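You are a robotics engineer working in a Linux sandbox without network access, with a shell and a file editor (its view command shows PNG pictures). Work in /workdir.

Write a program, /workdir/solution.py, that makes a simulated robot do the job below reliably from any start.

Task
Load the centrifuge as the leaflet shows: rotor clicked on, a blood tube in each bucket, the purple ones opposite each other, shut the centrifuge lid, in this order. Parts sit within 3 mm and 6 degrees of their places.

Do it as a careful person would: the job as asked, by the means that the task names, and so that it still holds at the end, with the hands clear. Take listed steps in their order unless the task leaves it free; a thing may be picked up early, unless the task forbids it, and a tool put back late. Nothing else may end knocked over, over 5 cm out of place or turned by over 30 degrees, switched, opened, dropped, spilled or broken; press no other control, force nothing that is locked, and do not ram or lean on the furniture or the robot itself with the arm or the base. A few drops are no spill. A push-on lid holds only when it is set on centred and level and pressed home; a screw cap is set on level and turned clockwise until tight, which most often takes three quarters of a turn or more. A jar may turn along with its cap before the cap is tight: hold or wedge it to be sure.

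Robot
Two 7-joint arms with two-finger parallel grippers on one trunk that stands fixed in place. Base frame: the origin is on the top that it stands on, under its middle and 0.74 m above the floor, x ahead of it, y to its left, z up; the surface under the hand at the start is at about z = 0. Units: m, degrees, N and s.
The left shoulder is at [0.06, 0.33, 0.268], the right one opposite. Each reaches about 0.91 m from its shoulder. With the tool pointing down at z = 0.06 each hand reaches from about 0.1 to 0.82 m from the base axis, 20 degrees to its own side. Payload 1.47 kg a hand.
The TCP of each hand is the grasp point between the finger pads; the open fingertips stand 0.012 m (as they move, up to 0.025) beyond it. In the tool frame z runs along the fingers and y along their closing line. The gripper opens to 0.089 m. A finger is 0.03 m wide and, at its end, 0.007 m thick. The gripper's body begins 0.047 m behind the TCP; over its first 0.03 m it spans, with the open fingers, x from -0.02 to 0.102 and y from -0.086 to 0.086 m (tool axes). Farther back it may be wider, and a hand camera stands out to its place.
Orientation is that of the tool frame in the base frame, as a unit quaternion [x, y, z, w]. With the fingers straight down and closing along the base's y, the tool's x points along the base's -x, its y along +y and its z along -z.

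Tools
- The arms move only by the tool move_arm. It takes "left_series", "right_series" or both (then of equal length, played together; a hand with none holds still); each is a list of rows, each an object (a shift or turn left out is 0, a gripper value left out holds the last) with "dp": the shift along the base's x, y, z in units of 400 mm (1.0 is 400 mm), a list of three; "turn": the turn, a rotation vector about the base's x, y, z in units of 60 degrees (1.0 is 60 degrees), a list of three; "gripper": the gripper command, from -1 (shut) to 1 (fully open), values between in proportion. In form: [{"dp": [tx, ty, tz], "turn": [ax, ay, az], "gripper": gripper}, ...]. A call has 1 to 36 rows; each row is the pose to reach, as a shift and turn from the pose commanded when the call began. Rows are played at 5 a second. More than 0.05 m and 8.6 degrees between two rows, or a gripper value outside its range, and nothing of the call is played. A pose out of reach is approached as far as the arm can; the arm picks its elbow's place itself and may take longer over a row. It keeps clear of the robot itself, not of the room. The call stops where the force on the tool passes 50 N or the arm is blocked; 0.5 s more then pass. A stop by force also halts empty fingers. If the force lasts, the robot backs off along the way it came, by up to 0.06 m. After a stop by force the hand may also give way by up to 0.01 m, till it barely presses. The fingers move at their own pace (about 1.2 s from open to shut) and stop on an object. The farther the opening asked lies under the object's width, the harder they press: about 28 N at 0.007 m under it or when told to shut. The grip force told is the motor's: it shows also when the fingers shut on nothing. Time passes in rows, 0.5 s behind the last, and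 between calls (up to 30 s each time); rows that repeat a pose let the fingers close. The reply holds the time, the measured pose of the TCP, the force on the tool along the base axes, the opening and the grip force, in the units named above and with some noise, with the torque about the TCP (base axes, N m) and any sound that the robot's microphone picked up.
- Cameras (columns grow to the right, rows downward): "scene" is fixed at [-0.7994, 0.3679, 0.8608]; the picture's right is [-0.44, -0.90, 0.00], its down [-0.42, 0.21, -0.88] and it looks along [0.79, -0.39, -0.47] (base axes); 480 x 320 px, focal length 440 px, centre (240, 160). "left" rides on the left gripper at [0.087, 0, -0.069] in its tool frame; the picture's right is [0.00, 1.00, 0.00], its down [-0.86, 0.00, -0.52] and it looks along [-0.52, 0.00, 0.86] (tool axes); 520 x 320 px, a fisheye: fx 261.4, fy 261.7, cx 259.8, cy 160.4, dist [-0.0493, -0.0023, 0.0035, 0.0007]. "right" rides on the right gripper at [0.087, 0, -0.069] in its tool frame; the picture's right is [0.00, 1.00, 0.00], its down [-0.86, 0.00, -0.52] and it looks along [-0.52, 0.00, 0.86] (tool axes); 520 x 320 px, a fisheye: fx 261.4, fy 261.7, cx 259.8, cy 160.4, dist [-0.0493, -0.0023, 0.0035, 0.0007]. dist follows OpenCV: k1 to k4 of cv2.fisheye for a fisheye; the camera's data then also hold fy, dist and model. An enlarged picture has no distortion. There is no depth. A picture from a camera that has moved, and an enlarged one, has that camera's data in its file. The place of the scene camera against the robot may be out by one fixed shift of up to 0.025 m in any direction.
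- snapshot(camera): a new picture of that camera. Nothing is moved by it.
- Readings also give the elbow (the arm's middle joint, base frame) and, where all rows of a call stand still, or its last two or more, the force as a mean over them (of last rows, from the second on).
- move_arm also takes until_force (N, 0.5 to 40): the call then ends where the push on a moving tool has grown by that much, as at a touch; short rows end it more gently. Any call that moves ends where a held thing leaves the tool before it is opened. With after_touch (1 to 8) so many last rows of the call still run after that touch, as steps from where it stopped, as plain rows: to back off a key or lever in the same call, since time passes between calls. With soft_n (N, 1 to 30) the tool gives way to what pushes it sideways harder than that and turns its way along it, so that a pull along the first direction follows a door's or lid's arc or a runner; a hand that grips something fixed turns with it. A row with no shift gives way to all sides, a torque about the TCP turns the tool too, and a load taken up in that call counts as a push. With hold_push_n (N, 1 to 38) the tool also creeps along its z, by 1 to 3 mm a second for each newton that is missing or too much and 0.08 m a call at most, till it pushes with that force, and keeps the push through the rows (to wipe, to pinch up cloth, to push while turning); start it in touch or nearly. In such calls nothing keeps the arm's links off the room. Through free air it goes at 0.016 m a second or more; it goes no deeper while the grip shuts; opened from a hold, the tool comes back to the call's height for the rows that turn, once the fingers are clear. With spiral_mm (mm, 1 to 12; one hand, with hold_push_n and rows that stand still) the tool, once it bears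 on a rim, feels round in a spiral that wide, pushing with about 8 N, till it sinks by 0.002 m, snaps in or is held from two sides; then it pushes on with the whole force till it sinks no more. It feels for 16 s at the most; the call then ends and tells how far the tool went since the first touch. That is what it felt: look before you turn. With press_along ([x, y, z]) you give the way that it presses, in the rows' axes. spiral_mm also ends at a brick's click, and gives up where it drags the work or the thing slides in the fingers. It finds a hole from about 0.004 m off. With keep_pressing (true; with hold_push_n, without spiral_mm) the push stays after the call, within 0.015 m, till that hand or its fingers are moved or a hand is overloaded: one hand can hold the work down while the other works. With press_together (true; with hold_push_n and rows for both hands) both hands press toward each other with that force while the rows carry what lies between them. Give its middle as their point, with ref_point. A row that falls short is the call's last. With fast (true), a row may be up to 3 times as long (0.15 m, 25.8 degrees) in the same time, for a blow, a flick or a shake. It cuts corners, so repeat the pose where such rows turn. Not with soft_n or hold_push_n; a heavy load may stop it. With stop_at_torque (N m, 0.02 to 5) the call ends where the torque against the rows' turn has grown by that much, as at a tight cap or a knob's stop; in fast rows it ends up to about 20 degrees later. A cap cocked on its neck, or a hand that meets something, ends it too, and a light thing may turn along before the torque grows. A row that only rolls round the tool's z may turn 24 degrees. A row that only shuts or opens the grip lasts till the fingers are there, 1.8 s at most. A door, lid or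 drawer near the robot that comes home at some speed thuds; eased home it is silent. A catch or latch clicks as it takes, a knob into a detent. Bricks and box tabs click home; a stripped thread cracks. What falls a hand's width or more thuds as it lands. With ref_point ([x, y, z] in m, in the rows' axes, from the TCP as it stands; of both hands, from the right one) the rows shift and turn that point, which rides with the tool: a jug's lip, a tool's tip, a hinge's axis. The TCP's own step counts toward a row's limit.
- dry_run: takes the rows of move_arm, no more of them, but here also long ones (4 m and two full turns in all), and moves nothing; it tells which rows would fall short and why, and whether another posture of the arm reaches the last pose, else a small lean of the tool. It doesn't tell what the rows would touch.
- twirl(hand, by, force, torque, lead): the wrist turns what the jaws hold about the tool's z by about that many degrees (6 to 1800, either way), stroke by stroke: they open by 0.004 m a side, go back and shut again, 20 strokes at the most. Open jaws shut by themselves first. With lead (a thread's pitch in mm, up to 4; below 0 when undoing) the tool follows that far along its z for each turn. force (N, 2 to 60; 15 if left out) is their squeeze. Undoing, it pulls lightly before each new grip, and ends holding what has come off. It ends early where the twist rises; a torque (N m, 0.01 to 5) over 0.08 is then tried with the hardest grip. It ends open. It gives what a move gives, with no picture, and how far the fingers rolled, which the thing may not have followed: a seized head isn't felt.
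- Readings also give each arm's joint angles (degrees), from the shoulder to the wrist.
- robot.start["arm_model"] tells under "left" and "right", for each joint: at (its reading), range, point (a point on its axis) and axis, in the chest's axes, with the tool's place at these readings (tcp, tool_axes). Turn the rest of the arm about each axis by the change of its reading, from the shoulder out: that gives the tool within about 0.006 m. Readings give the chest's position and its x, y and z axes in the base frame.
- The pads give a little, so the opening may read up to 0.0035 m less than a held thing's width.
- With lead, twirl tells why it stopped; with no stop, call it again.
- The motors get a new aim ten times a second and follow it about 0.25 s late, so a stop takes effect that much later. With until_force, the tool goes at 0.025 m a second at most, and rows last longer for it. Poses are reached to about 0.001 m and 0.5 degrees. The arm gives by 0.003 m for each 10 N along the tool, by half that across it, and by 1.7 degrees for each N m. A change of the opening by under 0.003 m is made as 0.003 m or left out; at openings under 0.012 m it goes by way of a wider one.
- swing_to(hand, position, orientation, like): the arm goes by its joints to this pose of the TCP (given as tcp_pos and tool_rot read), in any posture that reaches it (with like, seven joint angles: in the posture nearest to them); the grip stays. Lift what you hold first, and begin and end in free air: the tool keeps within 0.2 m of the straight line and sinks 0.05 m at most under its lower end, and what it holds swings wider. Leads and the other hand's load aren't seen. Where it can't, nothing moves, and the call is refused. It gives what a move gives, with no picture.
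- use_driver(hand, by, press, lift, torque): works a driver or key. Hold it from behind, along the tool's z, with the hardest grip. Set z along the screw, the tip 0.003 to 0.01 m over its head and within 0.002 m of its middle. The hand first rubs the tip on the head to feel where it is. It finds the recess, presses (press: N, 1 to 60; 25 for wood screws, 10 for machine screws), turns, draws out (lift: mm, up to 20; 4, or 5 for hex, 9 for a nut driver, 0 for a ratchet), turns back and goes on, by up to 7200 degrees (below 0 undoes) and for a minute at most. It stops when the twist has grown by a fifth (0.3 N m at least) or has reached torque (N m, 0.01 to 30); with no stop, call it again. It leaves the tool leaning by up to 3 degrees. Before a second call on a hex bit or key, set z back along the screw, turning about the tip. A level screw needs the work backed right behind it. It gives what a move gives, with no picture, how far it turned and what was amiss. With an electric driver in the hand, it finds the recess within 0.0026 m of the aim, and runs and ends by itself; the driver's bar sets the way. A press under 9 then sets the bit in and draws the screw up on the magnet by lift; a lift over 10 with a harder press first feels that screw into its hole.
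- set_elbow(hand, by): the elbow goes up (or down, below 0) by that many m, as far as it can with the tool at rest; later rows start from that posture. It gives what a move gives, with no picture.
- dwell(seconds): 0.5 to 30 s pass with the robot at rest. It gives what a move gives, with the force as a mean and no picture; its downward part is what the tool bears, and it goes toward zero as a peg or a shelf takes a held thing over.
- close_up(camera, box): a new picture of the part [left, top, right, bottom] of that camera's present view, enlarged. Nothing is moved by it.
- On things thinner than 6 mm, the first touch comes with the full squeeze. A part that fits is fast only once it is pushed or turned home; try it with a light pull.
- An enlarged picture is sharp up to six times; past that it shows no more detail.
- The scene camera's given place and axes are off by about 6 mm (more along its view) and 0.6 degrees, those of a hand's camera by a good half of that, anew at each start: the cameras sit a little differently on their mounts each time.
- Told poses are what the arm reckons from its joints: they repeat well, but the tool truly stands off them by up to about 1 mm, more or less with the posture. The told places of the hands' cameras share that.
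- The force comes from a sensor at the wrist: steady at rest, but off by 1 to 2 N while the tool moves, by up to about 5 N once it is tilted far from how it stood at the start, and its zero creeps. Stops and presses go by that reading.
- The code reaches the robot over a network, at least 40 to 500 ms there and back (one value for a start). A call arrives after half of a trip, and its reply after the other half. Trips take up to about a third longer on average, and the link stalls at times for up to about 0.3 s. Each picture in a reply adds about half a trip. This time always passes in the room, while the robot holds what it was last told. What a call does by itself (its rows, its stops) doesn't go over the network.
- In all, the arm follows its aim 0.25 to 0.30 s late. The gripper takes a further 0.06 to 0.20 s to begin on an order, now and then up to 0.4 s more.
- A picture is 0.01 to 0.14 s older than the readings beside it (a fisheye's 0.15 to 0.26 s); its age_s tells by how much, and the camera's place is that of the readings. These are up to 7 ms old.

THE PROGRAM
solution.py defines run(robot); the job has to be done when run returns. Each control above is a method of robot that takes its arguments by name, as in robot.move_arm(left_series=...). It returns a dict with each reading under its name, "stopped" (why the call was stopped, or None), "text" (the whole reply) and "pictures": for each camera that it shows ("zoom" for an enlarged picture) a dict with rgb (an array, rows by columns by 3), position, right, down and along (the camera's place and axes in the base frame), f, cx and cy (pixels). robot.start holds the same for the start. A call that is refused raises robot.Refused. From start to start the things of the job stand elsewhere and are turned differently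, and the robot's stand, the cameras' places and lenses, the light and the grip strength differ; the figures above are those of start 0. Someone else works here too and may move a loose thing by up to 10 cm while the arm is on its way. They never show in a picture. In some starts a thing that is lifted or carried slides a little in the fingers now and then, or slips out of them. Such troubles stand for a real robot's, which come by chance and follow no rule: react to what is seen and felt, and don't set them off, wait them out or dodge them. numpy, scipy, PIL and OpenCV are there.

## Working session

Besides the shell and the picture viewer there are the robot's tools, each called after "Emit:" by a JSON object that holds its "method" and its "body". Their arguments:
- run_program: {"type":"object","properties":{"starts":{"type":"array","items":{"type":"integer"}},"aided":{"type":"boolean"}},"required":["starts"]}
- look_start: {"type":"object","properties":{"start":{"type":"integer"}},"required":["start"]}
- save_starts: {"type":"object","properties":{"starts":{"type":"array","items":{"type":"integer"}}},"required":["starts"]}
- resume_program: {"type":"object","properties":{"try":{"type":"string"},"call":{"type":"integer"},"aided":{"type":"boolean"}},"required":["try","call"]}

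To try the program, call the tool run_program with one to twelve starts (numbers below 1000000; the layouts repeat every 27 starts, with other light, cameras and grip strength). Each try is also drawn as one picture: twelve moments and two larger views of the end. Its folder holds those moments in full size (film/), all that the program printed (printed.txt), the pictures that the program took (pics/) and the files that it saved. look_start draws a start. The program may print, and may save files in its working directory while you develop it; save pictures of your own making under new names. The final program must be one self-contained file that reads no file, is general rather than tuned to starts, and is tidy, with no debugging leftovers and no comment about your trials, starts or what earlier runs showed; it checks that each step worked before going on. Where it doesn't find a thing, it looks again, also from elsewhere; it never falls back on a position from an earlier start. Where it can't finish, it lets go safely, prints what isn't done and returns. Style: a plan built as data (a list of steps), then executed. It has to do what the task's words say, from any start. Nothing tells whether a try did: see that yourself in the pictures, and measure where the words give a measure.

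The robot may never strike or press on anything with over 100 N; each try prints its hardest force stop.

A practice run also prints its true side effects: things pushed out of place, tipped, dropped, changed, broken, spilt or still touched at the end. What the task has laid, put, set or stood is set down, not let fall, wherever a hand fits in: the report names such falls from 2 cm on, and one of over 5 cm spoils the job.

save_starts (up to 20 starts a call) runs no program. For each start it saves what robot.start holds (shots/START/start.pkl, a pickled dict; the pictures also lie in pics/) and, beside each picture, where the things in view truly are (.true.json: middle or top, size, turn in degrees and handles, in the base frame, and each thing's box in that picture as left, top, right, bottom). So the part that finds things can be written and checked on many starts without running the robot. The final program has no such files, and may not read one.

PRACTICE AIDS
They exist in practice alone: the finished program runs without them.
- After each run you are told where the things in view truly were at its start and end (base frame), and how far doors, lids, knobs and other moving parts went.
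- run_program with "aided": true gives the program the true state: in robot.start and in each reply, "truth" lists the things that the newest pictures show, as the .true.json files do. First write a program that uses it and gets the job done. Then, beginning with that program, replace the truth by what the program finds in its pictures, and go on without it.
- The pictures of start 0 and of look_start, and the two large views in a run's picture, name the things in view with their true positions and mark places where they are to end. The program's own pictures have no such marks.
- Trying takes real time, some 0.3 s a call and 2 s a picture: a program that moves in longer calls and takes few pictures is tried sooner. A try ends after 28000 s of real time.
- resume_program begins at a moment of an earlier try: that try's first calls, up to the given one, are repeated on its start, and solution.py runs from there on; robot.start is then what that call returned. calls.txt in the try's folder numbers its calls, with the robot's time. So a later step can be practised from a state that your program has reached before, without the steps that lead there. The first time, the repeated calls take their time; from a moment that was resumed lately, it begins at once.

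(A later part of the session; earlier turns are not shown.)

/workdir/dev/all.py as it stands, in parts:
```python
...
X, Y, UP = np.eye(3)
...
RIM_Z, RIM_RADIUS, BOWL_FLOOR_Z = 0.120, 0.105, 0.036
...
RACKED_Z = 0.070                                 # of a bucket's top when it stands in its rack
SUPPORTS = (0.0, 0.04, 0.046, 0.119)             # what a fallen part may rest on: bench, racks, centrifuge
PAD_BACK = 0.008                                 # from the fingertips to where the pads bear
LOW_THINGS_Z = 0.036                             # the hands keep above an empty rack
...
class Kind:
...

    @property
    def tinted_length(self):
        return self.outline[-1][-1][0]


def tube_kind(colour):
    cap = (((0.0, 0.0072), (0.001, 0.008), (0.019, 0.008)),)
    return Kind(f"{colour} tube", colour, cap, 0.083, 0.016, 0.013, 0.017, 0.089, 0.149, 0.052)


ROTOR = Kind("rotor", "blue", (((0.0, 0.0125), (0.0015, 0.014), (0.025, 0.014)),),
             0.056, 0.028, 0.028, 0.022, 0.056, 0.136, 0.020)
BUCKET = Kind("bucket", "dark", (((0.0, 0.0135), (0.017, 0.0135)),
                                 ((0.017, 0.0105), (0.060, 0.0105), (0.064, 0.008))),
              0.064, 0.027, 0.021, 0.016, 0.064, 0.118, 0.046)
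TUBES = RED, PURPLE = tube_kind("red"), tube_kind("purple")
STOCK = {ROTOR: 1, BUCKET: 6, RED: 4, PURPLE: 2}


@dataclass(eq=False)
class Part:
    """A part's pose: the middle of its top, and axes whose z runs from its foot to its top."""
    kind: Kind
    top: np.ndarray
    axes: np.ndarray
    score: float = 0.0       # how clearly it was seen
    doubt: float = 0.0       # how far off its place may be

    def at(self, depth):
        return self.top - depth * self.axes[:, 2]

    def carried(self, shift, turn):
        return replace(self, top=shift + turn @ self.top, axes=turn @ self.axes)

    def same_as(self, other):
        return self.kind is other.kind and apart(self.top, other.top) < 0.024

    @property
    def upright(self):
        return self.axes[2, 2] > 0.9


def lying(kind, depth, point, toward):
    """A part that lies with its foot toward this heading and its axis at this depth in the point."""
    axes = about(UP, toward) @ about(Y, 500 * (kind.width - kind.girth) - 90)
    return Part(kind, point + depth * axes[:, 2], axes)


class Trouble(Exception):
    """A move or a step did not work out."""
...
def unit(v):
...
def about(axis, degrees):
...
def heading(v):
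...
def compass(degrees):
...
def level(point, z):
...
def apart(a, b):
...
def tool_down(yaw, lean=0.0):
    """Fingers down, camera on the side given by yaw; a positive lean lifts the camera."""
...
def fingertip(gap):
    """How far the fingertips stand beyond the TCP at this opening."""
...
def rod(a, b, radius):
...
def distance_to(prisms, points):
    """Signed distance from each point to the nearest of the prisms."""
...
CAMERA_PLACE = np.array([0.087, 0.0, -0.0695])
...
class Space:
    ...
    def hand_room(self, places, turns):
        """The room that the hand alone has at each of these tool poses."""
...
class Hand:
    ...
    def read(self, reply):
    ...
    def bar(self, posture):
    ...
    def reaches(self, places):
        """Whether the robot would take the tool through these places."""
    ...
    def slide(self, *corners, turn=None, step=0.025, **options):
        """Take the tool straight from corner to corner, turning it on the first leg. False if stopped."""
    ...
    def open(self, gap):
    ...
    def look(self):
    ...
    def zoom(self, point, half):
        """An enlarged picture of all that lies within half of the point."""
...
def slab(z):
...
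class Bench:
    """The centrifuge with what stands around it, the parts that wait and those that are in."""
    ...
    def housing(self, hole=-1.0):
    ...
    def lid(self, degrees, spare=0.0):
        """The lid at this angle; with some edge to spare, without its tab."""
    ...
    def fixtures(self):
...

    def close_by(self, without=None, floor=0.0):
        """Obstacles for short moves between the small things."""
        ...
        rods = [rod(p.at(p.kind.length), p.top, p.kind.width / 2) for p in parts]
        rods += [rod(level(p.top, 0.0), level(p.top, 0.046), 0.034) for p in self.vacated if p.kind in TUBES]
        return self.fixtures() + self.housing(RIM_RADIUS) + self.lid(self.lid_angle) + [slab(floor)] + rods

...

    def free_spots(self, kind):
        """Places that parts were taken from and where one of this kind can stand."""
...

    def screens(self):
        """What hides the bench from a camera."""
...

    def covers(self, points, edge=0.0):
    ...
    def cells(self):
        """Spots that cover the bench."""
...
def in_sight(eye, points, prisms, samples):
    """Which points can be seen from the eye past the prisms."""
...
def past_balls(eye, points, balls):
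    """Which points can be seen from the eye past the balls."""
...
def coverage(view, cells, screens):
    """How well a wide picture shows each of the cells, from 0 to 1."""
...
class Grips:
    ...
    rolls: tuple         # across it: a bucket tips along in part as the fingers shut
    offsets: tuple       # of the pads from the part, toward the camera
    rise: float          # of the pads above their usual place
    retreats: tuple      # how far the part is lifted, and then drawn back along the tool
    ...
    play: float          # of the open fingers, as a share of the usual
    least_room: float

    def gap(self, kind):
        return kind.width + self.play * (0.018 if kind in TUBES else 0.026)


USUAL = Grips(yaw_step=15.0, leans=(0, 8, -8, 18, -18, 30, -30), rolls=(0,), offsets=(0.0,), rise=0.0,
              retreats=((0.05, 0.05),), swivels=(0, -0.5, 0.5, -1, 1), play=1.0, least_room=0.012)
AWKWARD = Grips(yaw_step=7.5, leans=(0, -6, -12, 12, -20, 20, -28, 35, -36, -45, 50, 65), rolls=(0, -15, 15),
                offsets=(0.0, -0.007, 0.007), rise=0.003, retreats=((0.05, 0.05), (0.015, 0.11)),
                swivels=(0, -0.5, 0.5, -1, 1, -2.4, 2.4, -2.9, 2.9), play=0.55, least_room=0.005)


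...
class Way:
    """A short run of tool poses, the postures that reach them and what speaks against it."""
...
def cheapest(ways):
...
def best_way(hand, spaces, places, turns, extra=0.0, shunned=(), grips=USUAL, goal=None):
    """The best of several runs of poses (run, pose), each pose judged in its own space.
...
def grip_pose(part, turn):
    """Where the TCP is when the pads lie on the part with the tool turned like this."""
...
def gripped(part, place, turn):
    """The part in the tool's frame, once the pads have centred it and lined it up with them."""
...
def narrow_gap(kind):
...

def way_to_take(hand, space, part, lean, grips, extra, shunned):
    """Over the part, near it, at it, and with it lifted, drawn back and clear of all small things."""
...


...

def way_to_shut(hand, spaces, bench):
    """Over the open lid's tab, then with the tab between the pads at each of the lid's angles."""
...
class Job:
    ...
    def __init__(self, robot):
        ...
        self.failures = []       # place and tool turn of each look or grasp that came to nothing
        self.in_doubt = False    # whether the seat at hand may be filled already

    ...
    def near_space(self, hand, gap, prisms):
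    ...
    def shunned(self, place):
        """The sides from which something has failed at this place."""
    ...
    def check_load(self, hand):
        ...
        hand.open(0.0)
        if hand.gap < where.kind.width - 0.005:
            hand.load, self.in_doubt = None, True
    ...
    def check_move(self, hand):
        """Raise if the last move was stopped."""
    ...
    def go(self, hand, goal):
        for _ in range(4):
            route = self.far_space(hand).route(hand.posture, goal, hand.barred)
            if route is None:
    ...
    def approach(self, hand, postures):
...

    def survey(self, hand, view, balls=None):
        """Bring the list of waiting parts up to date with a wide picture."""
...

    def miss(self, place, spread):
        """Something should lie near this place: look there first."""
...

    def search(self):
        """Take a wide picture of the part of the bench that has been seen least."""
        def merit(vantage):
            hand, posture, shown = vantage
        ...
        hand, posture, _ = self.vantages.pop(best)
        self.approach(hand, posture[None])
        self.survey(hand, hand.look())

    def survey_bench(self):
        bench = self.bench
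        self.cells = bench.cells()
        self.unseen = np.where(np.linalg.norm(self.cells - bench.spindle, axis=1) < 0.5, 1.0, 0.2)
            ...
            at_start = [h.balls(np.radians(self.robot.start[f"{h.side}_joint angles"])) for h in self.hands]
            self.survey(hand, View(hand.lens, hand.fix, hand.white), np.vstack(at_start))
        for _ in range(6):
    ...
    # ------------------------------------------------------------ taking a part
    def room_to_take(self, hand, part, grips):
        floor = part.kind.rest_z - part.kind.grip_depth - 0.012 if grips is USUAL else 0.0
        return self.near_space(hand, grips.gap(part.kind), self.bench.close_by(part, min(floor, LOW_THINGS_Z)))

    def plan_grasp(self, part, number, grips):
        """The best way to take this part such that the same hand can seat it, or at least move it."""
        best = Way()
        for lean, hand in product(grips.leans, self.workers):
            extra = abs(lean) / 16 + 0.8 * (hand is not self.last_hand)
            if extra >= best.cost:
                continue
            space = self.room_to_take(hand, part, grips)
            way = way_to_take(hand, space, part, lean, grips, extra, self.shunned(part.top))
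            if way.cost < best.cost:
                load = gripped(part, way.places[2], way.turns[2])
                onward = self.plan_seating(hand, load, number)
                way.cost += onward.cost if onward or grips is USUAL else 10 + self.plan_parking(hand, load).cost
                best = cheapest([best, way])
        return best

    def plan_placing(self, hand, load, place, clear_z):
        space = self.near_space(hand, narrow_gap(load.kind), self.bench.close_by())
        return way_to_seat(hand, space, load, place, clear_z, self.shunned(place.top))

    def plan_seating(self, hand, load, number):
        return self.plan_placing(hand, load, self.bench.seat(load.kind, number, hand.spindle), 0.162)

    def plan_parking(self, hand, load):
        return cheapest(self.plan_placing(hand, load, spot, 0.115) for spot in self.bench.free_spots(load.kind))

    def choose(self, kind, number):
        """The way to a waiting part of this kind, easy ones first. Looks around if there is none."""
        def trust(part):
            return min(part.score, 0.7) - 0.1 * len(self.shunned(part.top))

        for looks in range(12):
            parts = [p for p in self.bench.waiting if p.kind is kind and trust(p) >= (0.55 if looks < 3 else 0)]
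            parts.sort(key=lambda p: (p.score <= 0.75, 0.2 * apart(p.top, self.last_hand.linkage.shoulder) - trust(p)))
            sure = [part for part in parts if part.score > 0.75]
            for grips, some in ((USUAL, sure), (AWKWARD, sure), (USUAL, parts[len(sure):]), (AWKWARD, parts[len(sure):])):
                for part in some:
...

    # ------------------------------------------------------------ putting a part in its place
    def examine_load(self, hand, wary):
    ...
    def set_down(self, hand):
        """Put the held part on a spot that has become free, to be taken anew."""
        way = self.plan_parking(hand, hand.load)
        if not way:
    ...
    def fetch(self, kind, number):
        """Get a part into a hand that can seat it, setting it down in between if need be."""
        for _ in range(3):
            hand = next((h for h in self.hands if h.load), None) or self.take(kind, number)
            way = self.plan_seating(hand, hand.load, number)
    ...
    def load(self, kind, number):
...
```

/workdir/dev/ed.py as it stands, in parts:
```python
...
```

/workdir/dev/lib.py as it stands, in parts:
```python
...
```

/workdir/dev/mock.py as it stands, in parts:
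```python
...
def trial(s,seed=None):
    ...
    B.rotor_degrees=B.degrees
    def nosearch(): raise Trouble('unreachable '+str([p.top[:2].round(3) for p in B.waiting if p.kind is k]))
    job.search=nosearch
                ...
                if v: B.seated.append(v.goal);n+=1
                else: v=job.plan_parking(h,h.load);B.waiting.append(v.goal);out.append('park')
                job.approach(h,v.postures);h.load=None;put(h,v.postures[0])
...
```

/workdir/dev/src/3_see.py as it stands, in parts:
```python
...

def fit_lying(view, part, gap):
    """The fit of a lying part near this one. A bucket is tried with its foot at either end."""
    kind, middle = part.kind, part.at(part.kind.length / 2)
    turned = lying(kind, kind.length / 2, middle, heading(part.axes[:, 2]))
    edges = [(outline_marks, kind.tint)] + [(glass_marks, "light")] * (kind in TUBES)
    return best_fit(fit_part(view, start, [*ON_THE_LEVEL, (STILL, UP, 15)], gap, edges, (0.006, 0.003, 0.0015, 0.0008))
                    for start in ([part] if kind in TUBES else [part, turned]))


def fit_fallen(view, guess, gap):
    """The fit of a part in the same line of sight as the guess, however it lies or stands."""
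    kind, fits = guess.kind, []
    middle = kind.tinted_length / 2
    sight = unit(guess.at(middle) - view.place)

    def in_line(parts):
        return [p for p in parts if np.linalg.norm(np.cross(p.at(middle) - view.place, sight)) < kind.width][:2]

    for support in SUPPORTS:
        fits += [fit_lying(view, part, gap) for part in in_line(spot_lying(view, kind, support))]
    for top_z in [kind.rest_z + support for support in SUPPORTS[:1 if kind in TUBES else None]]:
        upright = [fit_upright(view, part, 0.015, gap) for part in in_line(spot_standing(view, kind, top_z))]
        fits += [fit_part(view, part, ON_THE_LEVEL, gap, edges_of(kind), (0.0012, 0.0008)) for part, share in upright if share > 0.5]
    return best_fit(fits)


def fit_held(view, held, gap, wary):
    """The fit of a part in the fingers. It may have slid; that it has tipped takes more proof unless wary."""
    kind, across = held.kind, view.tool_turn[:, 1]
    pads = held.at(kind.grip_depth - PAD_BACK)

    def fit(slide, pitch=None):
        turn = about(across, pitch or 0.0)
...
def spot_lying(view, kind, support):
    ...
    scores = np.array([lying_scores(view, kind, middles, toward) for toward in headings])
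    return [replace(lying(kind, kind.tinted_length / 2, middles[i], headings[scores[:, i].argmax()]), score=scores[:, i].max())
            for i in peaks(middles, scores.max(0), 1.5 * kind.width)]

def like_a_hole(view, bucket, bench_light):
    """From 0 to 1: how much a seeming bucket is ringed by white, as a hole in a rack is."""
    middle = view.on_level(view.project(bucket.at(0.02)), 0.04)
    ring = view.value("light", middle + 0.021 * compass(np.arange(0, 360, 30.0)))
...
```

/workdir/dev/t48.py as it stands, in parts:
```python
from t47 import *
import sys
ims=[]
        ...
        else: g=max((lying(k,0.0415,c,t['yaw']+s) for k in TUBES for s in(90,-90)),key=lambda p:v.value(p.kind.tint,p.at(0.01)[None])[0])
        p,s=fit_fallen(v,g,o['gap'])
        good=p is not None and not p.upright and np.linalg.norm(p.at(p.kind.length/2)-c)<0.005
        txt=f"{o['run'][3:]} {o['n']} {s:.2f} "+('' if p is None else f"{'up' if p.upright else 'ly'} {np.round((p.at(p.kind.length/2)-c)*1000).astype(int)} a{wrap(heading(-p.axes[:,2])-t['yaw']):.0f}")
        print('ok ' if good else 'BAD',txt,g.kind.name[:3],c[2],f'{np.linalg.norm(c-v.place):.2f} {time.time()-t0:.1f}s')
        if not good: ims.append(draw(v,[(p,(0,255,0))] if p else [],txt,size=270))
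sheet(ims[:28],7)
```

View /workdir/v/m1.png

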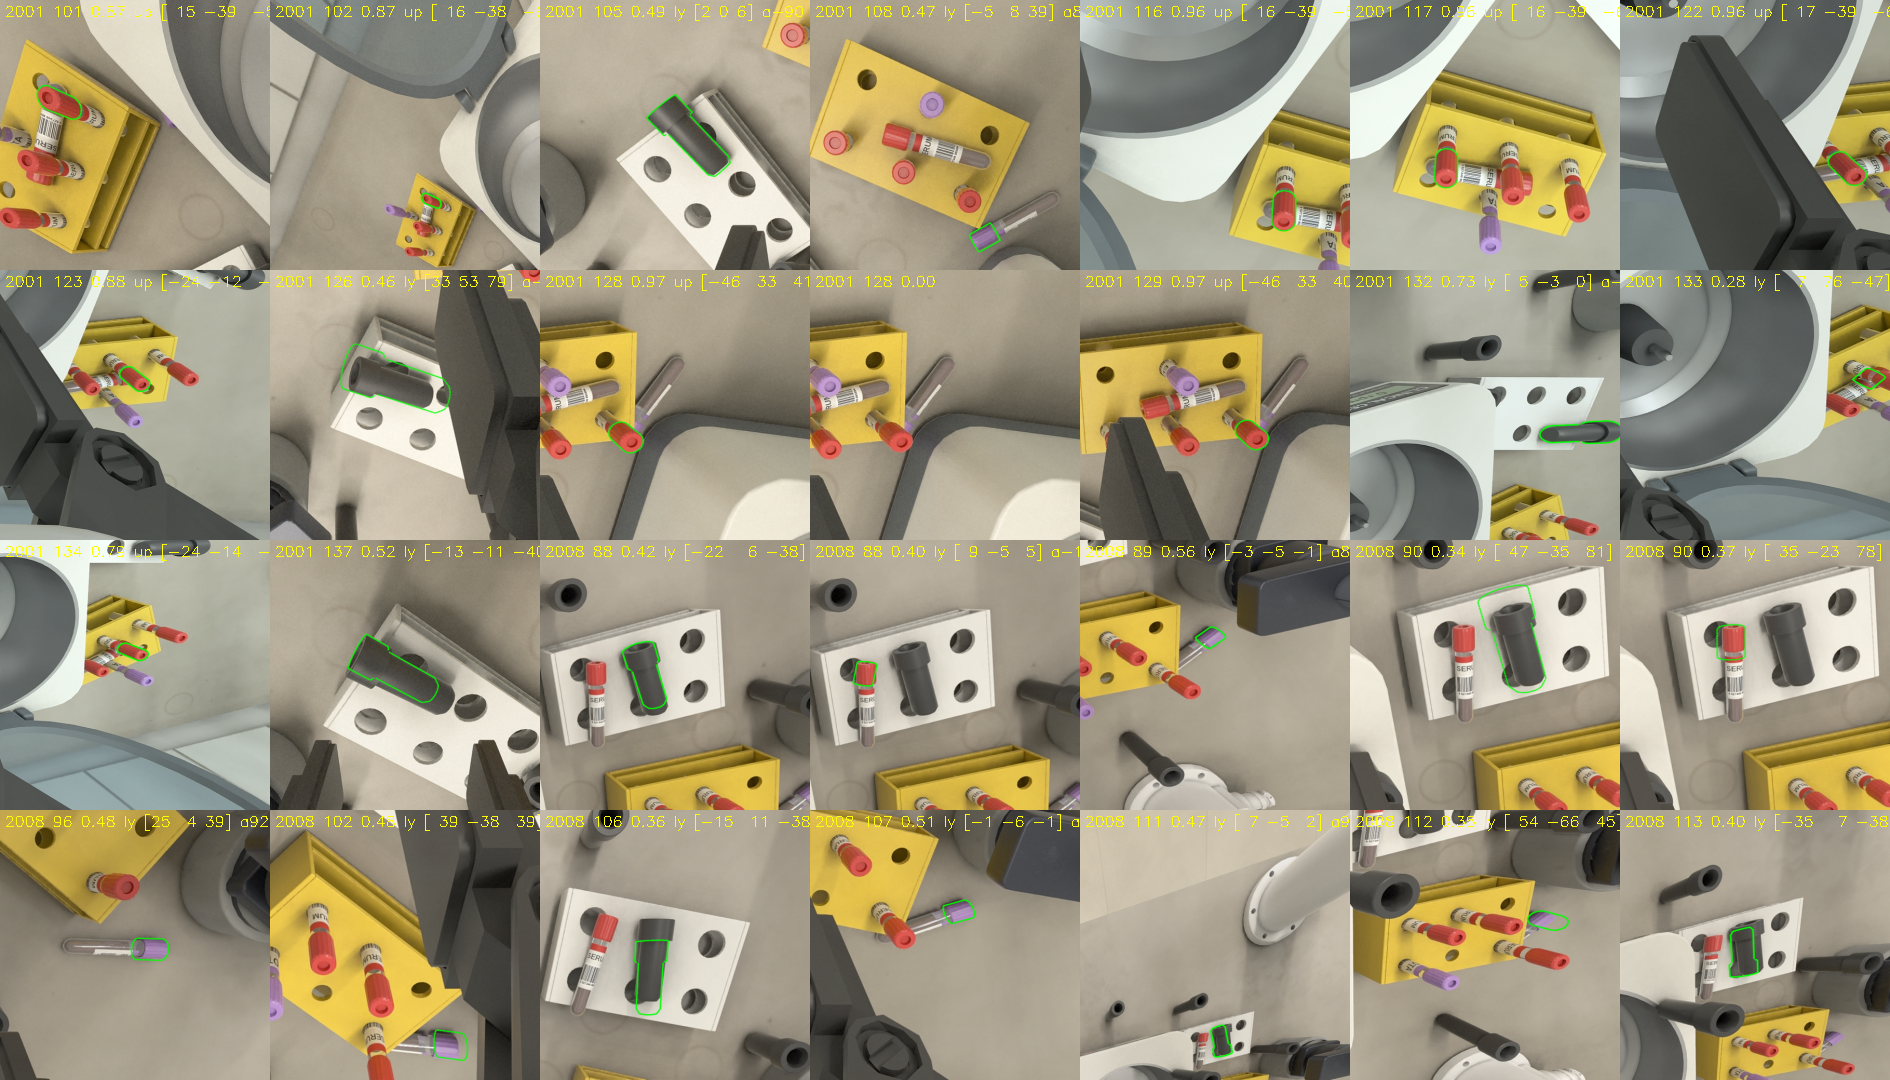

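```bash
cd /workdir/dev; python3 - <<'EOF'
from ed import *
sub(1,'''SUPPORTS = (0.0, 0.04, 0.046, 0.119)             # what a fallen part may rest on: bench, racks, centrifuge
''','''BUCKET_RACK_Z, TUBE_RACK_Z = 0.040, 0.046
''')
between(3,'def fit_lying','def fit_held','''def fit_lying(view, part, gap):
    """The fit of a lying part near this one. A bucket is tried with its foot at either end."""
    kind, middle = part.kind, part.kind.tinted_length / 2
    headings = heading(-part.axes[:, 2]) + np.array([0] if kind in TUBES else [0, 180])
    starts = [lying(kind, middle + shift * kind.width, part.at(middle), toward)
              for toward in headings for shift in (0, -0.27, 0.27)]
    edges = [(outline_marks, kind.tint)] + [(glass_marks, "light")] * (kind in TUBES)
    return best_fit(fit_part(view, start, [*ON_THE_LEVEL, (STILL, UP, 15)], gap, edges) for start in starts)


def fit_fallen(view, guess, reach, gap, supports):
    """The fit of a part that shows within reach of the guess, however it lies or stands.

    supports(place) gives the heights on which something may rest at a place.
    """
    kind, middle, fits = guess.kind, guess.kind.tinted_length / 2, []
    sight = unit(guess.at(middle) - view.place)

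    def likely(parts, support):
        return [p for p in parts if support in supports(p.at(kind.length / 2))
                and np.linalg.norm(np.cross(p.at(middle) - view.place, sight)) < reach][:2]

    for support in (0.0, BUCKET_RACK_Z, TUBE_RACK_Z, RIM_Z):
        fits += [fit_lying(view, part, gap) for part in likely(spot_lying(view, kind, support), support)]
        if kind is BUCKET or not support:
            standing = likely(spot_standing(view, kind, kind.rest_z + support), support)
            fits += [fit_part(view, part, ON_THE_LEVEL, gap, edges_of(kind), (0.0012, 0.0008))
                     for part, share in (fit_upright(view, p, 0.015, gap) for p in standing) if share > 0.5]
    return best_fit(fits)


''')
sub(5,'''    def free_spots(self, kind):''','''    def supports(self, place):
        """The heights on which something may rest at this place."""
        if distance_to(self.housing(), level(place, RIM_Z / 2)) < 0:
            return (RIM_Z,)
        holes = [p.top for p in self.waiting + self.vacated if p.kind in TUBES and p.upright]
        return 0.0, TUBE_RACK_Z if any(apart(hole, place) < 0.04 for hole in holes) else BUCKET_RACK_Z

    def free_spots(self, kind):''')
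sub(5,"level(p.top, 0.046), 0.034)","level(p.top, TUBE_RACK_Z), 0.034)")
sub(3,"bucket.at(0.02)), 0.04)","bucket.at(0.02)), BUCKET_RACK_Z)")
s=open('t48.py').read().replace("p,s=fit_fallen(v,g,o['gap'])","B=Bench(o['spindle'],o['degrees']);B.vacated=[Part(RED,np.array(x['centre']),np.eye(3)) for x in vis.truth(int(o['run'][3:])%27) if x['name']=='blood tube']\n        p,s=fit_fallen(v,g,g.kind.width,o['gap'],B.supports)").replace("import sys","import sys,vis").replace("<0.005","<0.0075").replace("        print('ok ' if good else 'BAD',txt,g.kind.name[:3],c[2],f'{np.linalg.norm(c-v.place):.2f} {time.time()-t0:.1f}s')\n        if not good:","        G.append((good,s,np.linalg.norm(c-v.place)))\n        if not good and not (p and p.upright and s>0.8):").replace("ims=[]","ims=[];G=[]").replace("sheet(ims[:28],7)","sheet(ims[-28:],7);G=np.array(G);print(G[:,0].mean(),np.sort(G[G[:,0]>0,1]).round(2),np.sort(G[G[:,0]==0,1]).round(2),G[G[:,2]<0.3].round(2).tolist())")
open('t48.py','w').write(s)
EOF
python3 t48.py
```

```text
0.5436893203883495 [0.38 0.45 0.46 0.48 0.51 0.52 0.56 0.56 0.56 0.57 0.59 0.61 0.62 0.62
 0.62 0.62 0.63 0.65 0.66 0.67 0.68 0.7  0.71 0.72 0.73 0.74 0.74 0.75
 0.76 0.77 0.77 0.79 0.8  0.81 0.82 0.82 0.83 0.84 0.84 0.85 0.85 0.85
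 0.85 0.85 0.87 0.87 0.88 0.88 0.88 0.9  0.91 0.92 0.94 0.97 0.97 0.97] [0.   0.   0.   0.   0.   0.   0.   0.   0.   0.   0.22 0.28 0.29 0.29
 0.3  0.31 0.32 0.33 0.33 0.33 0.33 0.33 0.34 0.35 0.36 0.37 0.39 0.41
 0.41 0.42 0.44 0.46 0.47 0.47 0.49 0.51 0.53 0.55 0.79 0.87 0.87 0.88
 0.96 0.96 0.96 0.97 0.97] [[0.0, 0.37, 0.19], [1.0, 0.85, 0.19], [1.0, 0.91, 0.21], [1.0, 0.62, 0.29], [1.0, 0.45, 0.22], [1.0, 0.57, 0.21], [1.0, 0.77, 0.21], [1.0, 0.82, 0.19], [1.0, 0.74, 0.18], [0.0, 0.22, 0.22], [1.0, 0.72, 0.22], [1.0, 0.87, 0.19], [1.0, 0.82, 0.23], [1.0, 0.97, 0.24], [1.0, 0.85, 0.22], [1.0, 0.97, 0.24], [1.0, 0.88, 0.2]]
```

View /workdir/v/m1.png

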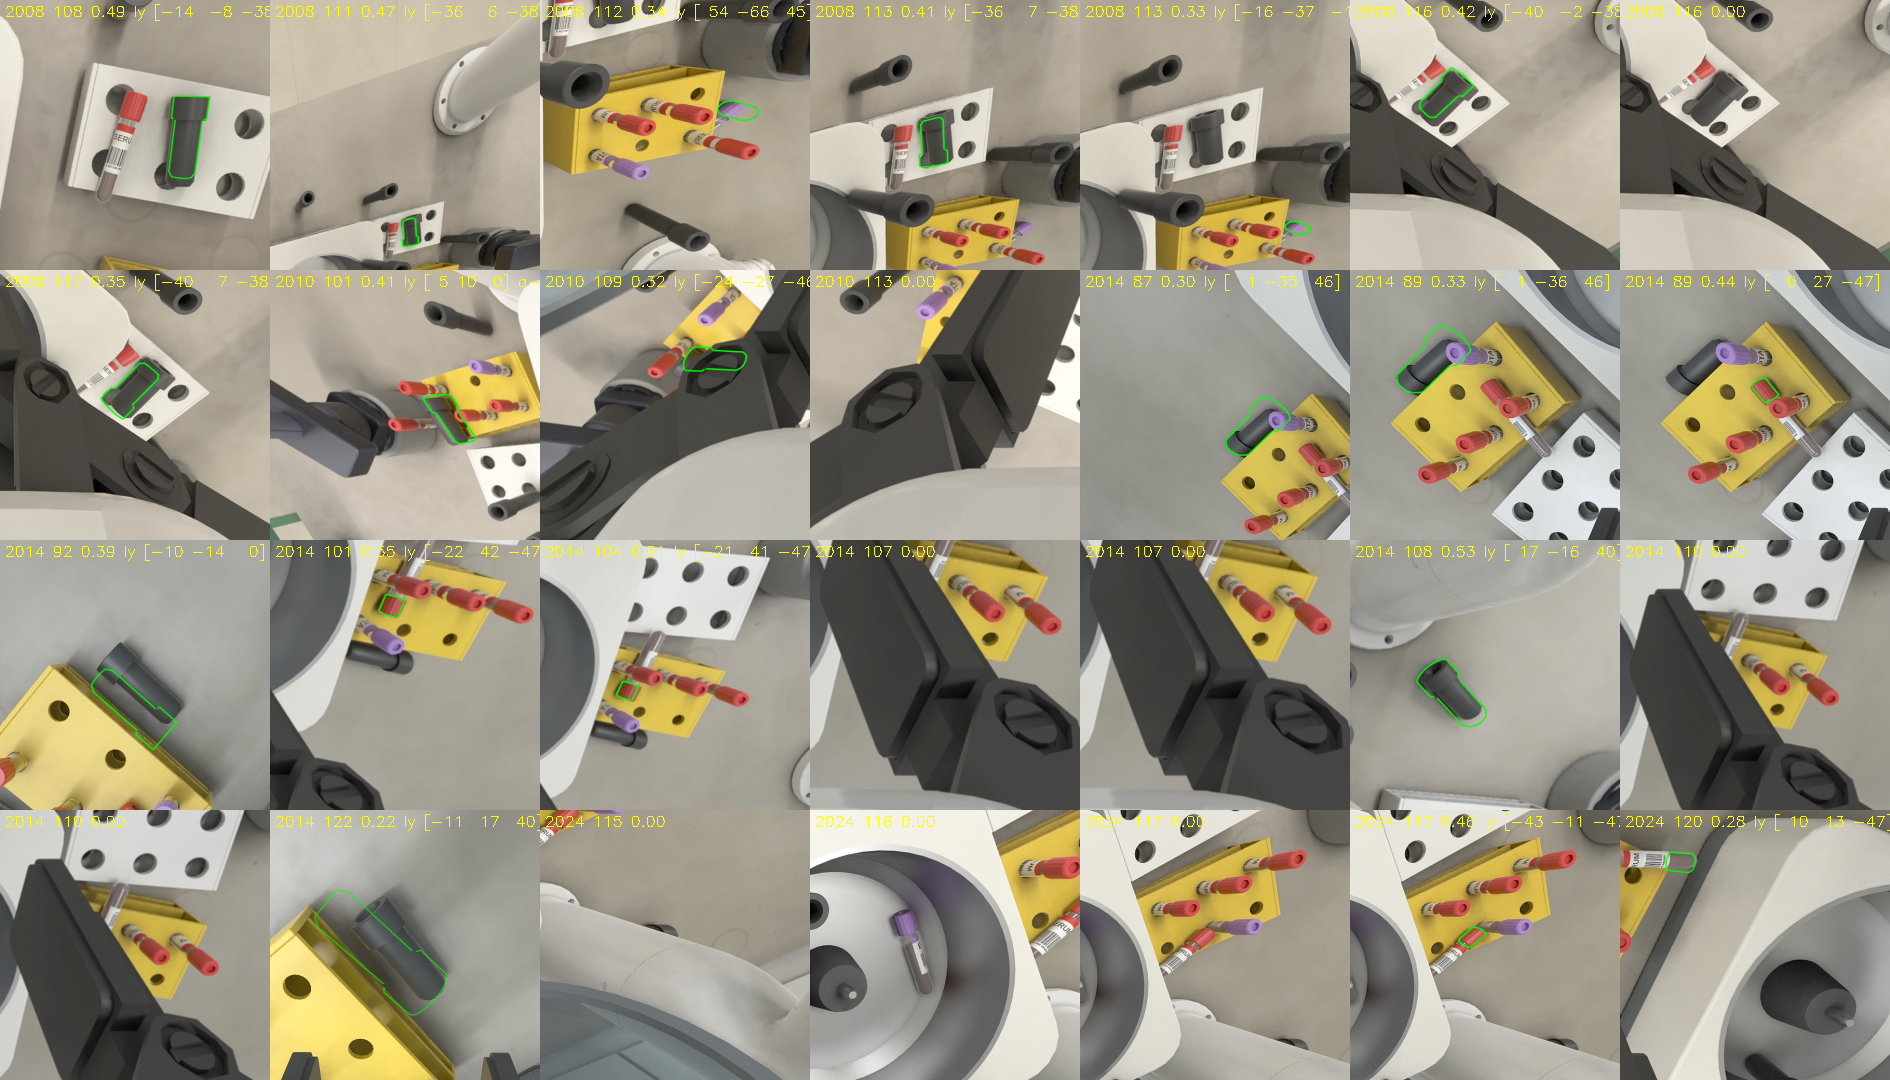

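```bash
cd /workdir/dev; (timeout 570 python3 mock.py > /tmp/mock_before.txt 2>&1 &) ; sleep 3; python3 - <<'EOF'
from ed import *
sub(1,'''        return self.axes[2, 2] > 0.9
''','''        return self.axes[2, 2] > 0.9

    @property
    def fallen(self):
        return not self.upright or abs(self.top[2] - self.kind.rest_z) > 0.01

    @property
    def spine(self):
        return np.linspace(self.top, self.at(self.kind.length), 7)
''')
sub(1,'''def lying(kind, depth, point, toward):''','''def lying(kind, depth, point, toward, score=1.0):''')
sub(1,'''    return Part(kind, point + depth * axes[:, 2], axes)''','''    return Part(kind, point + depth * axes[:, 2], axes, score)''')
sub(3,'''    return [replace(lying(kind, kind.tinted_length / 2, middles[i], headings[scores[:, i].argmax()]), score=scores[:, i].max())
            for i in peaks(middles, scores.max(0), 1.5 * kind.width)]''','''    return [lying(kind, kind.tinted_length / 2, middles[i], headings[scores[:, i].argmax()], scores[:, i].max())
            for i in peaks(middles, scores.max(0), 0.5 * kind.width)]''')
sub(3,"view.place, sight)) < reach][:2]","view.place, sight)) < reach][:3]")
sub(3,"(0.0, BUCKET_RACK_Z, TUBE_RACK_Z, RIM_Z)","(0.0, BUCKET_RACK_Z, TUBE_RACK_Z)")
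between(5,'    def close_by','    def screens','''    @property
    def tube_holes(self):
        return [level(p.top, 0.0) for p in self.waiting + self.vacated
                if p.kind in TUBES and p.score > 0.75 and not p.fallen]

    def close_by(self, without=None, floor=0.0):
        """Obstacles for short moves between the small things."""
        parts = [p for p in self.waiting if p.score > 0.45 and not (without and p.same_as(without))] + self.seated
        rods = [rod(p.at(p.kind.length), p.top, p.kind.width / 2) for p in parts]
        rods += [rod(hole, hole + TUBE_RACK_Z * UP, 0.032) for hole in self.tube_holes]
        return self.fixtures() + self.housing(RIM_RADIUS) + self.lid(self.lid_angle) + [slab(floor)] + rods

    def forget(self, part):
        self.waiting = [p for p in self.waiting if not p.same_as(part)]

    def supports(self, place):
        """The heights on which a fallen part may rest at this place."""
        if distance_to(self.housing(), level(place, RIM_Z / 2)) < 0:
            return ()
        return 0.0, TUBE_RACK_Z if any(apart(hole, place) < 0.04 for hole in self.tube_holes) else BUCKET_RACK_Z

    def standing_spots(self, kind):
        """Places that parts were taken from and where one of this kind can stand."""
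        former = {ROTOR: (ROTOR,), BUCKET: (ROTOR, BUCKET)}.get(kind, TUBES)
        spots = [Part(kind, level(p.top, kind.rest_z), np.eye(3), 1.0, 0.003) for p in self.vacated if p.kind in former]
        return [spot for spot in spots if self.is_free(spot)]

    def lying_spots(self, kind):
        """Ways for a part to lie on the bench where the rotor or a bucket has stood."""
        spots = [lying(kind, kind.length / 2, level(p.top, kind.width / 2 + 0.002), toward)
                 for p in self.vacated if p.kind not in TUBES and p.top[2] < RACKED_Z - 0.003
                 for toward in np.arange(0.0, 360.0, 45)]
        prisms = self.close_by(floor=-1.0)
        return [spot for spot in spots if distance_to(prisms, spot.spine).min() > kind.width]

    def is_free(self, spot):
        return all(apart(point, spot.top) > 2 * spot.kind.width for p in self.waiting for point in p.spine)

''')
sub(6,'''    offsets: tuple       # of the pads from the part, toward the camera
''','''    offsets: tuple       # of the pads from the part's head: toward the camera, or along it if it lies
''')
sub(6,'''    least_room: float

''','''    floor: float         # the height that the hand keeps above
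    least_room: float

''')
sub(6,"play=1.0, least_room=0.012)","play=1.0, floor=LOW_THINGS_Z,\n              least_room=0.012)")
sub(6,'''play=0.55, least_room=0.005)
''','''play=0.55, floor=0.0, least_room=0.005)
RAISING = replace(AWKWARD, leans=(25, 35, 45, 15, 55, 65), rolls=(0, -10, 10), offsets=(0.0,), play=0.7, floor=-0.005)
SHIFTING = replace(RAISING, leans=(0, 15, -15, 30, -30, 45, -45), offsets=(0.0, 0.027, 0.04, 0.052, 0.064))
''')
between(6,'def way_to_take','def way_to_shut','''def runs_to_standing(part, lean, grips):
    """Places (over, near, at, lifted, drawn back, clear), tool turns and costs for taking an upright part."""
    kind = part.kind
    tries = product(np.arange(0, 360, grips.yaw_step), grips.rolls if kind is BUCKET else (0,), grips.offsets,
                    ((0.09, 0.05),) if kind in TUBES else grips.retreats)
    yaws, rolls, offsets, lifts, backs = np.array([np.hstack(row) for row in tries]).T
    turns = np.array([tool_down(yaw, lean) @ about(X, roll) for yaw, roll in zip(yaws, rolls)])
    at = grip_pose(part, turns) + offsets[:, None] * compass(yaws) + grips.rise * UP
    near, lift = at - backs[:, None] * turns[:, :, 2], np.outer(lifts, UP)
    over = level(near, np.maximum(near[:, 2], 0.135))
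    clear = level(near, np.maximum(near[:, 2] + lifts, at[:, 2] + 0.11))
    costs = np.abs(rolls) / 8 + 150 * np.abs(offsets) + 1.5 * (lifts < 0.05)
    return np.stack([over, near, at, at + lift, near + lift, clear], 1), turns, costs


def runs_to_lying(part, lean, grips):
    """The same for a lying part, with the fingers leaning toward its foot and all but touching its support."""
    kind, toward = part.kind, heading(-part.axes[:, 2])
    tries = product((1, -1), grips.rolls, grips.offsets, grips.retreats)
    sides, rolls, offsets, lifts, backs = np.array(
        [np.hstack(row) for row in tries if row[0] * lean >= -30 and row[2] < kind.length - 0.018]).T
    turns = np.array([about(part.axes[:, 2], roll) @ tool_down(toward + 90 * (1 - side), side * lean)
                      for side, roll in zip(sides, rolls)])
    depths = 0.009 + offsets + 0.012 * np.clip(lean / 35, -1, 1)
    corner_z = part.top[2] - min(kind.width / 2 - 0.002, 0.009)
    tip_z = corner_z + np.abs(turns[:, 2, :2]) @ [0.015, grips.gap(kind) / 2 + 0.007]
    at = level(part.at(depths[:, None]), tip_z) - fingertip(kind.width) * turns[:, :, 2]
    near = at + np.outer(lifts, UP)
    back = near - (backs - 0.05)[:, None] * turns[:, :, 2]
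    over, clear = (level(back, np.maximum(back[:, 2], z)) for z in (0.135, 0.2))
    return np.stack([over, near, at, near, back, clear], 1), turns, np.abs(rolls) / 5 + (lifts < 0.05)


def way_to_take(hand, space, part, lean, grips, extra, shunned):
    """The best way to a part, from where the camera sees it, and away with it."""
    places, turns, costs = (runs_to_standing if part.upright else runs_to_lying)(part, lean, grips)
    plainest = costs.argmin()
    laden = replace(space, gap=part.kind.width, load=gripped(part, places[plainest, 2], turns[plainest]))
    eyes = places[:, 0] + turns @ CAMERA_PLACE
    hidden = distance_to(space.prisms, np.linspace(part.top + 0.01 * UP, eyes, 25, axis=1)).min(1) < 0.008
    return best_way(hand, [space] * 5 + [laden if part.upright else space], places, np.repeat(turns[:, None], 6, 1),
                    extra + costs + 5 * hidden, shunned, grips, part)


def by_the_head(load):
    """Whether the fingers leave the part free below its head."""
    depth = (load.top - fingertip(load.kind.width) * UP) @ load.axes[:, 2]
    return depth < load.kind.grip_depth + 0.012


def way_to_seat(hand, space, load, seat, clear_z, shunned):
    """With the load's foot at a clear height, half way down, and with the load in its place."""
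    spins = np.arange(0, 360, 60.0 if seat.kind is ROTOR else USUAL.yaw_step)
    turns = np.array([seat.axes @ about(UP, spin) @ load.axes.T for spin in spins])
    at = seat.top - turns @ load.top
    rise = (clear_z + seat.kind.length - seat.top[2]) * UP
    places = np.stack([at + rise, at + rise / 2, at], 1)
    return best_way(hand, [space] * 3, places, np.repeat(turns[:, None], 3, 1), shunned=shunned, goal=seat)


''')
# ---- job
sub(7,"if hand.gap < where.kind.width - 0.005:","if hand.gap < where.kind.girth - 0.005:")
between(7,'    def survey(self','    def miss(','''    def in_plain_view(self, view, parts, balls=None):
        """Those of the parts that would show in a wide picture if they were real, and are no known fallen part."""
        bench, screens = self.bench, self.bench.screens()
        balls = np.vstack([h.balls() for h in self.hands]) if balls is None else balls
        fallen = np.array([(*point, p.kind.width / 2) for p in bench.waiting if p.fallen for point in p.spine])

        def visible(part):
            points = np.array([part.top, part.at(0.02), part.at(0.05)])
            clear = in_sight(view.place, points, screens, 70) & past_balls(view.place, points, balls)
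            beyond = view.on_level(view.project(points[:2]), 0.0)
            return (bench.covers(part.top) and clear[:2].all() and (clear[2] or part.kind is not BUCKET)
                    and past_balls(view.place, beyond, fallen.reshape(-1, 4)).any())

        return [part for part in parts if visible(part)]

    def survey(self, view, balls=None):
        """Bring the list of the parts that stand and wait up to date with a wide picture."""
        bench, screens = self.bench, self.bench.screens()
        shown = coverage(view, self.cells, screens)
        bench_light = np.median(view.value("light", self.cells[shown > 0])) if shown.any() else np.inf
        for kind in STOCK:
            found = self.in_plain_view(view, spot_standing(view, kind, kind.rest_z), balls)
            for part in found if kind is BUCKET else ():
                part.score *= 1 - 0.75 * like_a_hole(view, part, bench_light)
            for known in [part for part in bench.waiting if part.kind is kind and not part.fallen]:
                twin = min(found, key=lambda p: apart(p.top, known.top), default=None)
                if twin and apart(twin.top, known.top) < min(0.024, twin.doubt + known.doubt):
                    found.remove(twin)
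                    known.score = max(known.score, twin.score)
                    if twin.doubt < known.doubt:
                        known.top, known.doubt = twin.top, twin.doubt
                elif coverage(view, known.top[None], screens)[0] > 0.7 and self.in_plain_view(view, [known], balls):
                    known.score -= 0.3
            bench.waiting += found
        bench.waiting = [part for part in bench.waiting if part.score > 0.15]
        self.unseen *= 1 - 0.85 * shown

    def hunt(self, hand, view, kind):
        """Look closely at what may be a fallen part of this kind in the hand's last wide picture."""
        bench = self.bench
        guesses = [] if kind is ROTOR else spot_lying(view, kind, 0.0)
        for _ in range(3):
            guesses = self.in_plain_view(view, guesses)
            if not guesses:
                return
            middle = guesses[0].at(kind.length / 2)
            seen, share = fit_fallen(hand.zoom(middle, 0.08), guesses[0], 0.02, hand.gap, bench.supports)
            guesses = [p for p in guesses if apart(p.at(kind.length / 2), middle) > 0.04]
            if share > 0.55 and seen.fallen:
                bench.waiting = [p for p in bench.waiting if p.kind is not kind or apart(p.top, seen.top) > 0.1]
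                bench.waiting.append(replace(seen, score=1.0))

''')
sub(7,'''    def search(self):
        """Take a wide picture of the part of the bench that has been seen least."""
''','''    def search(self, missing=None):
        """Picture the part of the bench that has been seen least. A missing kind is sought lying, too."""
''')
sub(7,'''        self.approach(hand, posture[None])
        self.survey(hand, hand.look())
''','''        self.approach(hand, posture[None])
        view = hand.look()
        self.survey(view)
        if missing:
            self.hunt(hand, view, missing)
''')
sub(7,"self.survey(hand, View(hand.lens","self.survey(View(hand.lens")
between(7,'    def room_to_take','    # ------------------------------------------------------------ putting','''    def room_to_take(self, hand, part, grips):
        floor = min(grips.floor, part.kind.rest_z - part.kind.grip_depth - 0.012)
        return self.near_space(hand, grips.gap(part.kind), self.bench.close_by(part, floor))

    def plan_grasp(self, part, number, grips):
        """The best way to take this part such that the same hand can bring it on."""
        best = Way()
        for lean, hand in product(grips.leans, self.workers):
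            extra = abs(lean) / 16 + 0.8 * (hand is not self.last_hand)
            if extra >= best.cost:
                continue
            space = self.room_to_take(hand, part, grips)
            way = way_to_take(hand, space, part, lean, grips, extra, self.shunned(part.top))
            if way.cost < best.cost:
                way.cost += self.cost_onward(hand, gripped(part, way.places[2], way.turns[2]), number, grips)
                best = cheapest([best, way])
        return best

    def cost_onward(self, hand, load, number, grips):
        """What it takes to seat the load or, after an unusual grip, to put it where it is easier to take."""
        cost = self.plan_seating(hand, load, number).cost
        if cost == np.inf and grips is not USUAL:
            cost = 10 + self.plan_standing(hand, load).cost
        if cost == np.inf and grips is SHIFTING:
            cost = 20 + self.plan_laying(hand, load).cost
        return cost

    def plan_placing(self, hand, load, place, clear_z):
        space = self.near_space(hand, narrow_gap(load.kind), self.bench.close_by())
        return way_to_seat(hand, space, load, place, clear_z, self.shunned(place.top))

    def plan_seating(self, hand, load, number):
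        seat = self.bench.seat(load.kind, number, hand.spindle)
        return self.plan_placing(hand, load, seat, 0.162) if by_the_head(load) else Way()

    def plan_standing(self, hand, load):
        return cheapest(self.plan_placing(hand, load, spot, 0.115) for spot in self.bench.standing_spots(load.kind))

    def plan_laying(self, hand, load):
        """A way to lay the load down such that it can be taken by its head and raised."""
        for spot in self.bench.lying_spots(load.kind):
            way, key = self.plan_placing(hand, load, spot, 0.115), (spot.kind, *spot.top)
            if way and key not in self.raisable:
                self.raisable[key] = self.plan_grasp(spot, 0, RAISING).cost < 20
            if way and self.raisable[key]:
                return way
        return Way()

    def choose(self, kind, number):
        """The way to a waiting part of this kind, easy ones first. Looks around if there is none."""
        def trust(part):
            return min(part.score, 0.7) - 0.1 * len(self.shunned(part.top))

        for looks in range(12):
            parts = [p for p in self.bench.waiting if p.kind is kind and trust(p) >= (0.55 if looks < 3 else 0)]
            parts.sort(key=lambda p: 0.2 * apart(p.top, self.last_hand.linkage.shoulder) - trust(p))
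            down = [p for p in parts if not p.upright]
            sure, likely, faint = ([p for p in parts if p.upright and low < p.score <= high]
                                   for low, high in ((0.75, np.inf), (0.55, 0.75), (0.0, 0.55)))
            for grips, some in ((USUAL, sure), (AWKWARD, sure), (RAISING, down), (SHIFTING, down),
                                (USUAL, likely + faint), (AWKWARD, likely)):
                way = next(filter(None, (self.plan_grasp(part, number, grips) for part in some)), None)
                if way:
                    return way
            self.search(kind)
        raise Trouble(f"no {kind.name} found within reach")

    def examine(self, hand, part):
        """The part as a close picture shows it, or None if it is not there."""
        kind = part.kind
        if part.fallen:
            view = hand.zoom(part.at(kind.length / 2), 0.08)
            seen, share = fit_fallen(view, part, 0.04, hand.gap, self.bench.supports)
            return replace(seen, score=1.0) if share > 0.5 else None
        view = hand.zoom(part.at(0.02), 0.08 if kind is ROTOR else 0.05)
        seen, share = fit_upright(view, part, 0.03, hand.gap)
        if share <= (0.75 if kind is BUCKET and not is_dark(view, seen) else 0.5):
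            return None
        return replace(settle_height(view, seen, hand.gap) if kind is BUCKET else seen, score=1.0, doubt=0.003)

    def lose(self, hand, part, view):
        """A part was not where it seemed to be: see whether it has fallen, and look near by first."""
        self.failures.append((part.top, hand.turn))
        self.miss(part.top, 0.08)
        self.hunt(hand, view, part.kind)

    def take(self, kind, number):
        """Go to a part, see that it and the room around it are as planned, and pick it up."""
        bench = self.bench
        for _ in range(8):
            way = self.choose(kind, number)
            hand, part = way.hand, replace(way.goal)
            hand.open(way.grips.gap(kind))
            self.approach(hand, way.postures)
            view = hand.look()
            self.survey(view)
            seen = self.examine(hand, part)
            bench.forget(part)
            if seen is None:
                self.lose(hand, part, view)
                continue
            bench.forget(seen)
            shift = seen.at(kind.length / 2) - part.at(kind.length / 2)
            as_planned = np.linalg.norm(shift) < 0.012 and seen.axes[:, 2] @ part.axes[:, 2] > 0.996
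            room = self.room_to_take(hand, seen, way.grips).hand_room(way.places + shift, way.turns).min()
            if as_planned and room > 0.6 * way.grips.least_room:
                if hand.reaches(way.places + shift):
                    self.grasp(hand, seen, way.places + shift, way.grips)
                    return hand
                hand.bar(way.postures[2])
            bench.waiting.append(seen)
        raise Trouble(f"no {kind.name} could be taken where it seemed to be")

    def grasp(self, hand, part, places, grips):
        kind = part.kind
        over, near, at, *retreat = places
        hand.slide(over)
        hand.slide(near, at, step=0.005, until_force=6)
        if np.linalg.norm(hand.place - at) < 0.004:
            hand.open(0.0)
        if not kind.girth - 0.005 < hand.gap < kind.width + 0.003:
            hand.open(grips.gap(kind))
            hand.slide(near, over)
            view = hand.look()
            self.survey(view)
            self.lose(hand, part, view)
            raise Trouble(f"the fingers missed the {kind.name}")
        hand.load = gripped(part, hand.place, hand.turn)
        if grips is USUAL and not part.fallen:
            self.bench.vacated.append(part)
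        hand.slide(*retreat)
        self.check_move(hand)

''')
sub(7,"way = self.plan_parking(hand, hand.load)","way = self.plan_standing(hand, hand.load) or self.plan_laying(hand, hand.load)")
sub(7,'''        for _ in range(3):
            hand = next(''','''        for _ in range(4):
            hand = next(''')
sub(7,'''        self.in_doubt = False    # whether''','''        self.raisable = {}       # for spots to lay a part on: whether it can be raised from there
        self.in_doubt = False    # whether''')
sub(5,'''        spots = [lying(kind, kind.length / 2, level(p.top, kind.width / 2 + 0.002), toward)
                 for p in self.vacated if p.kind not in TUBES and p.top[2] < RACKED_Z - 0.003
''','''        spots = [lying(kind, kind.length / 2, level(p.top, kind.width / 2 + 0.002), toward)
                 for p in self.vacated if ROTOR is not kind and p.kind not in TUBES and p.top[2] < RACKED_Z - 0.003
''')
EOF
sed -i 's/job.plan_parking/job.plan_standing/; s/def nosearch():/def nosearch(*a):/' mock.py; sleep 420; cat /tmp/mock_before.txt | cut -c1-60 | wc -l
```

```text
26
```

```bash
cd /workdir/dev; (timeout 560 python3 mock.py $(seq 0 13) > /tmp/mock_a.txt 2>&1 &); timeout 560 python3 mock.py $(seq 14 26) > /tmp/mock_b.txt 2>&1; sleep 20; cat /tmp/mock_a.txt /tmp/mock_b.txt > /tmp/mock_after.txt; python3 - <<'EOF'
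import re
def rd(f): return {l.split()[0]:l.strip() for l in open(f) if l[0].isdigit()}
a,b=rd('/tmp/mock_before.txt'),rd('/tmp/mock_after.txt')
for k in b:
    x,y=(re.sub(r' cpu \d+','',re.sub(r' q \[.*?>','>',d.get(k,''))) for d in(a,b))
    if re.sub(r'\d+\.\d','',x).split('swings')[0]!=re.sub(r'\d+\.\d','',y).split('swings')[0]: print('-',x[:420]);print('+',y[:420])
print(len(a),len(b))
EOF
grep -v '^[0-9]' /tmp/mock_after.txt | tail -5
```

```text
- 1 L0 R12 L3.4/18 | L3.8/-18 L4.0/-18 R4.1/-8 R0.7 R5.6/-20 <yaw -68 roll 0 off [ 0.003 -0.006] lift 0.050> L12.4/-45 <yaw 105 roll 0 off [0. 0.] lift 0.050> | R4.4/18 R1.7/18 R1.3/8 R0.5 R0.9 R1.4/8 | lid l 3.1 -40 0 swings 88 3760
+ 1 L0 R12 L3.4/18 | L3.8/8 L4.2/18 R4.1/-8 R0.7 R6.1/-20 <yaw -75 roll 0 off [0. 0.] lift 0.050> L12.8/-45 <yaw 105 roll 0 off [0. 0.] lift 0.050> | R4.2/18 R1.7/18 R1.3/8 R0.5 R0.9 R1.4/8 | lid l 3.1 -40 0 swings 85 3730
27 27
```

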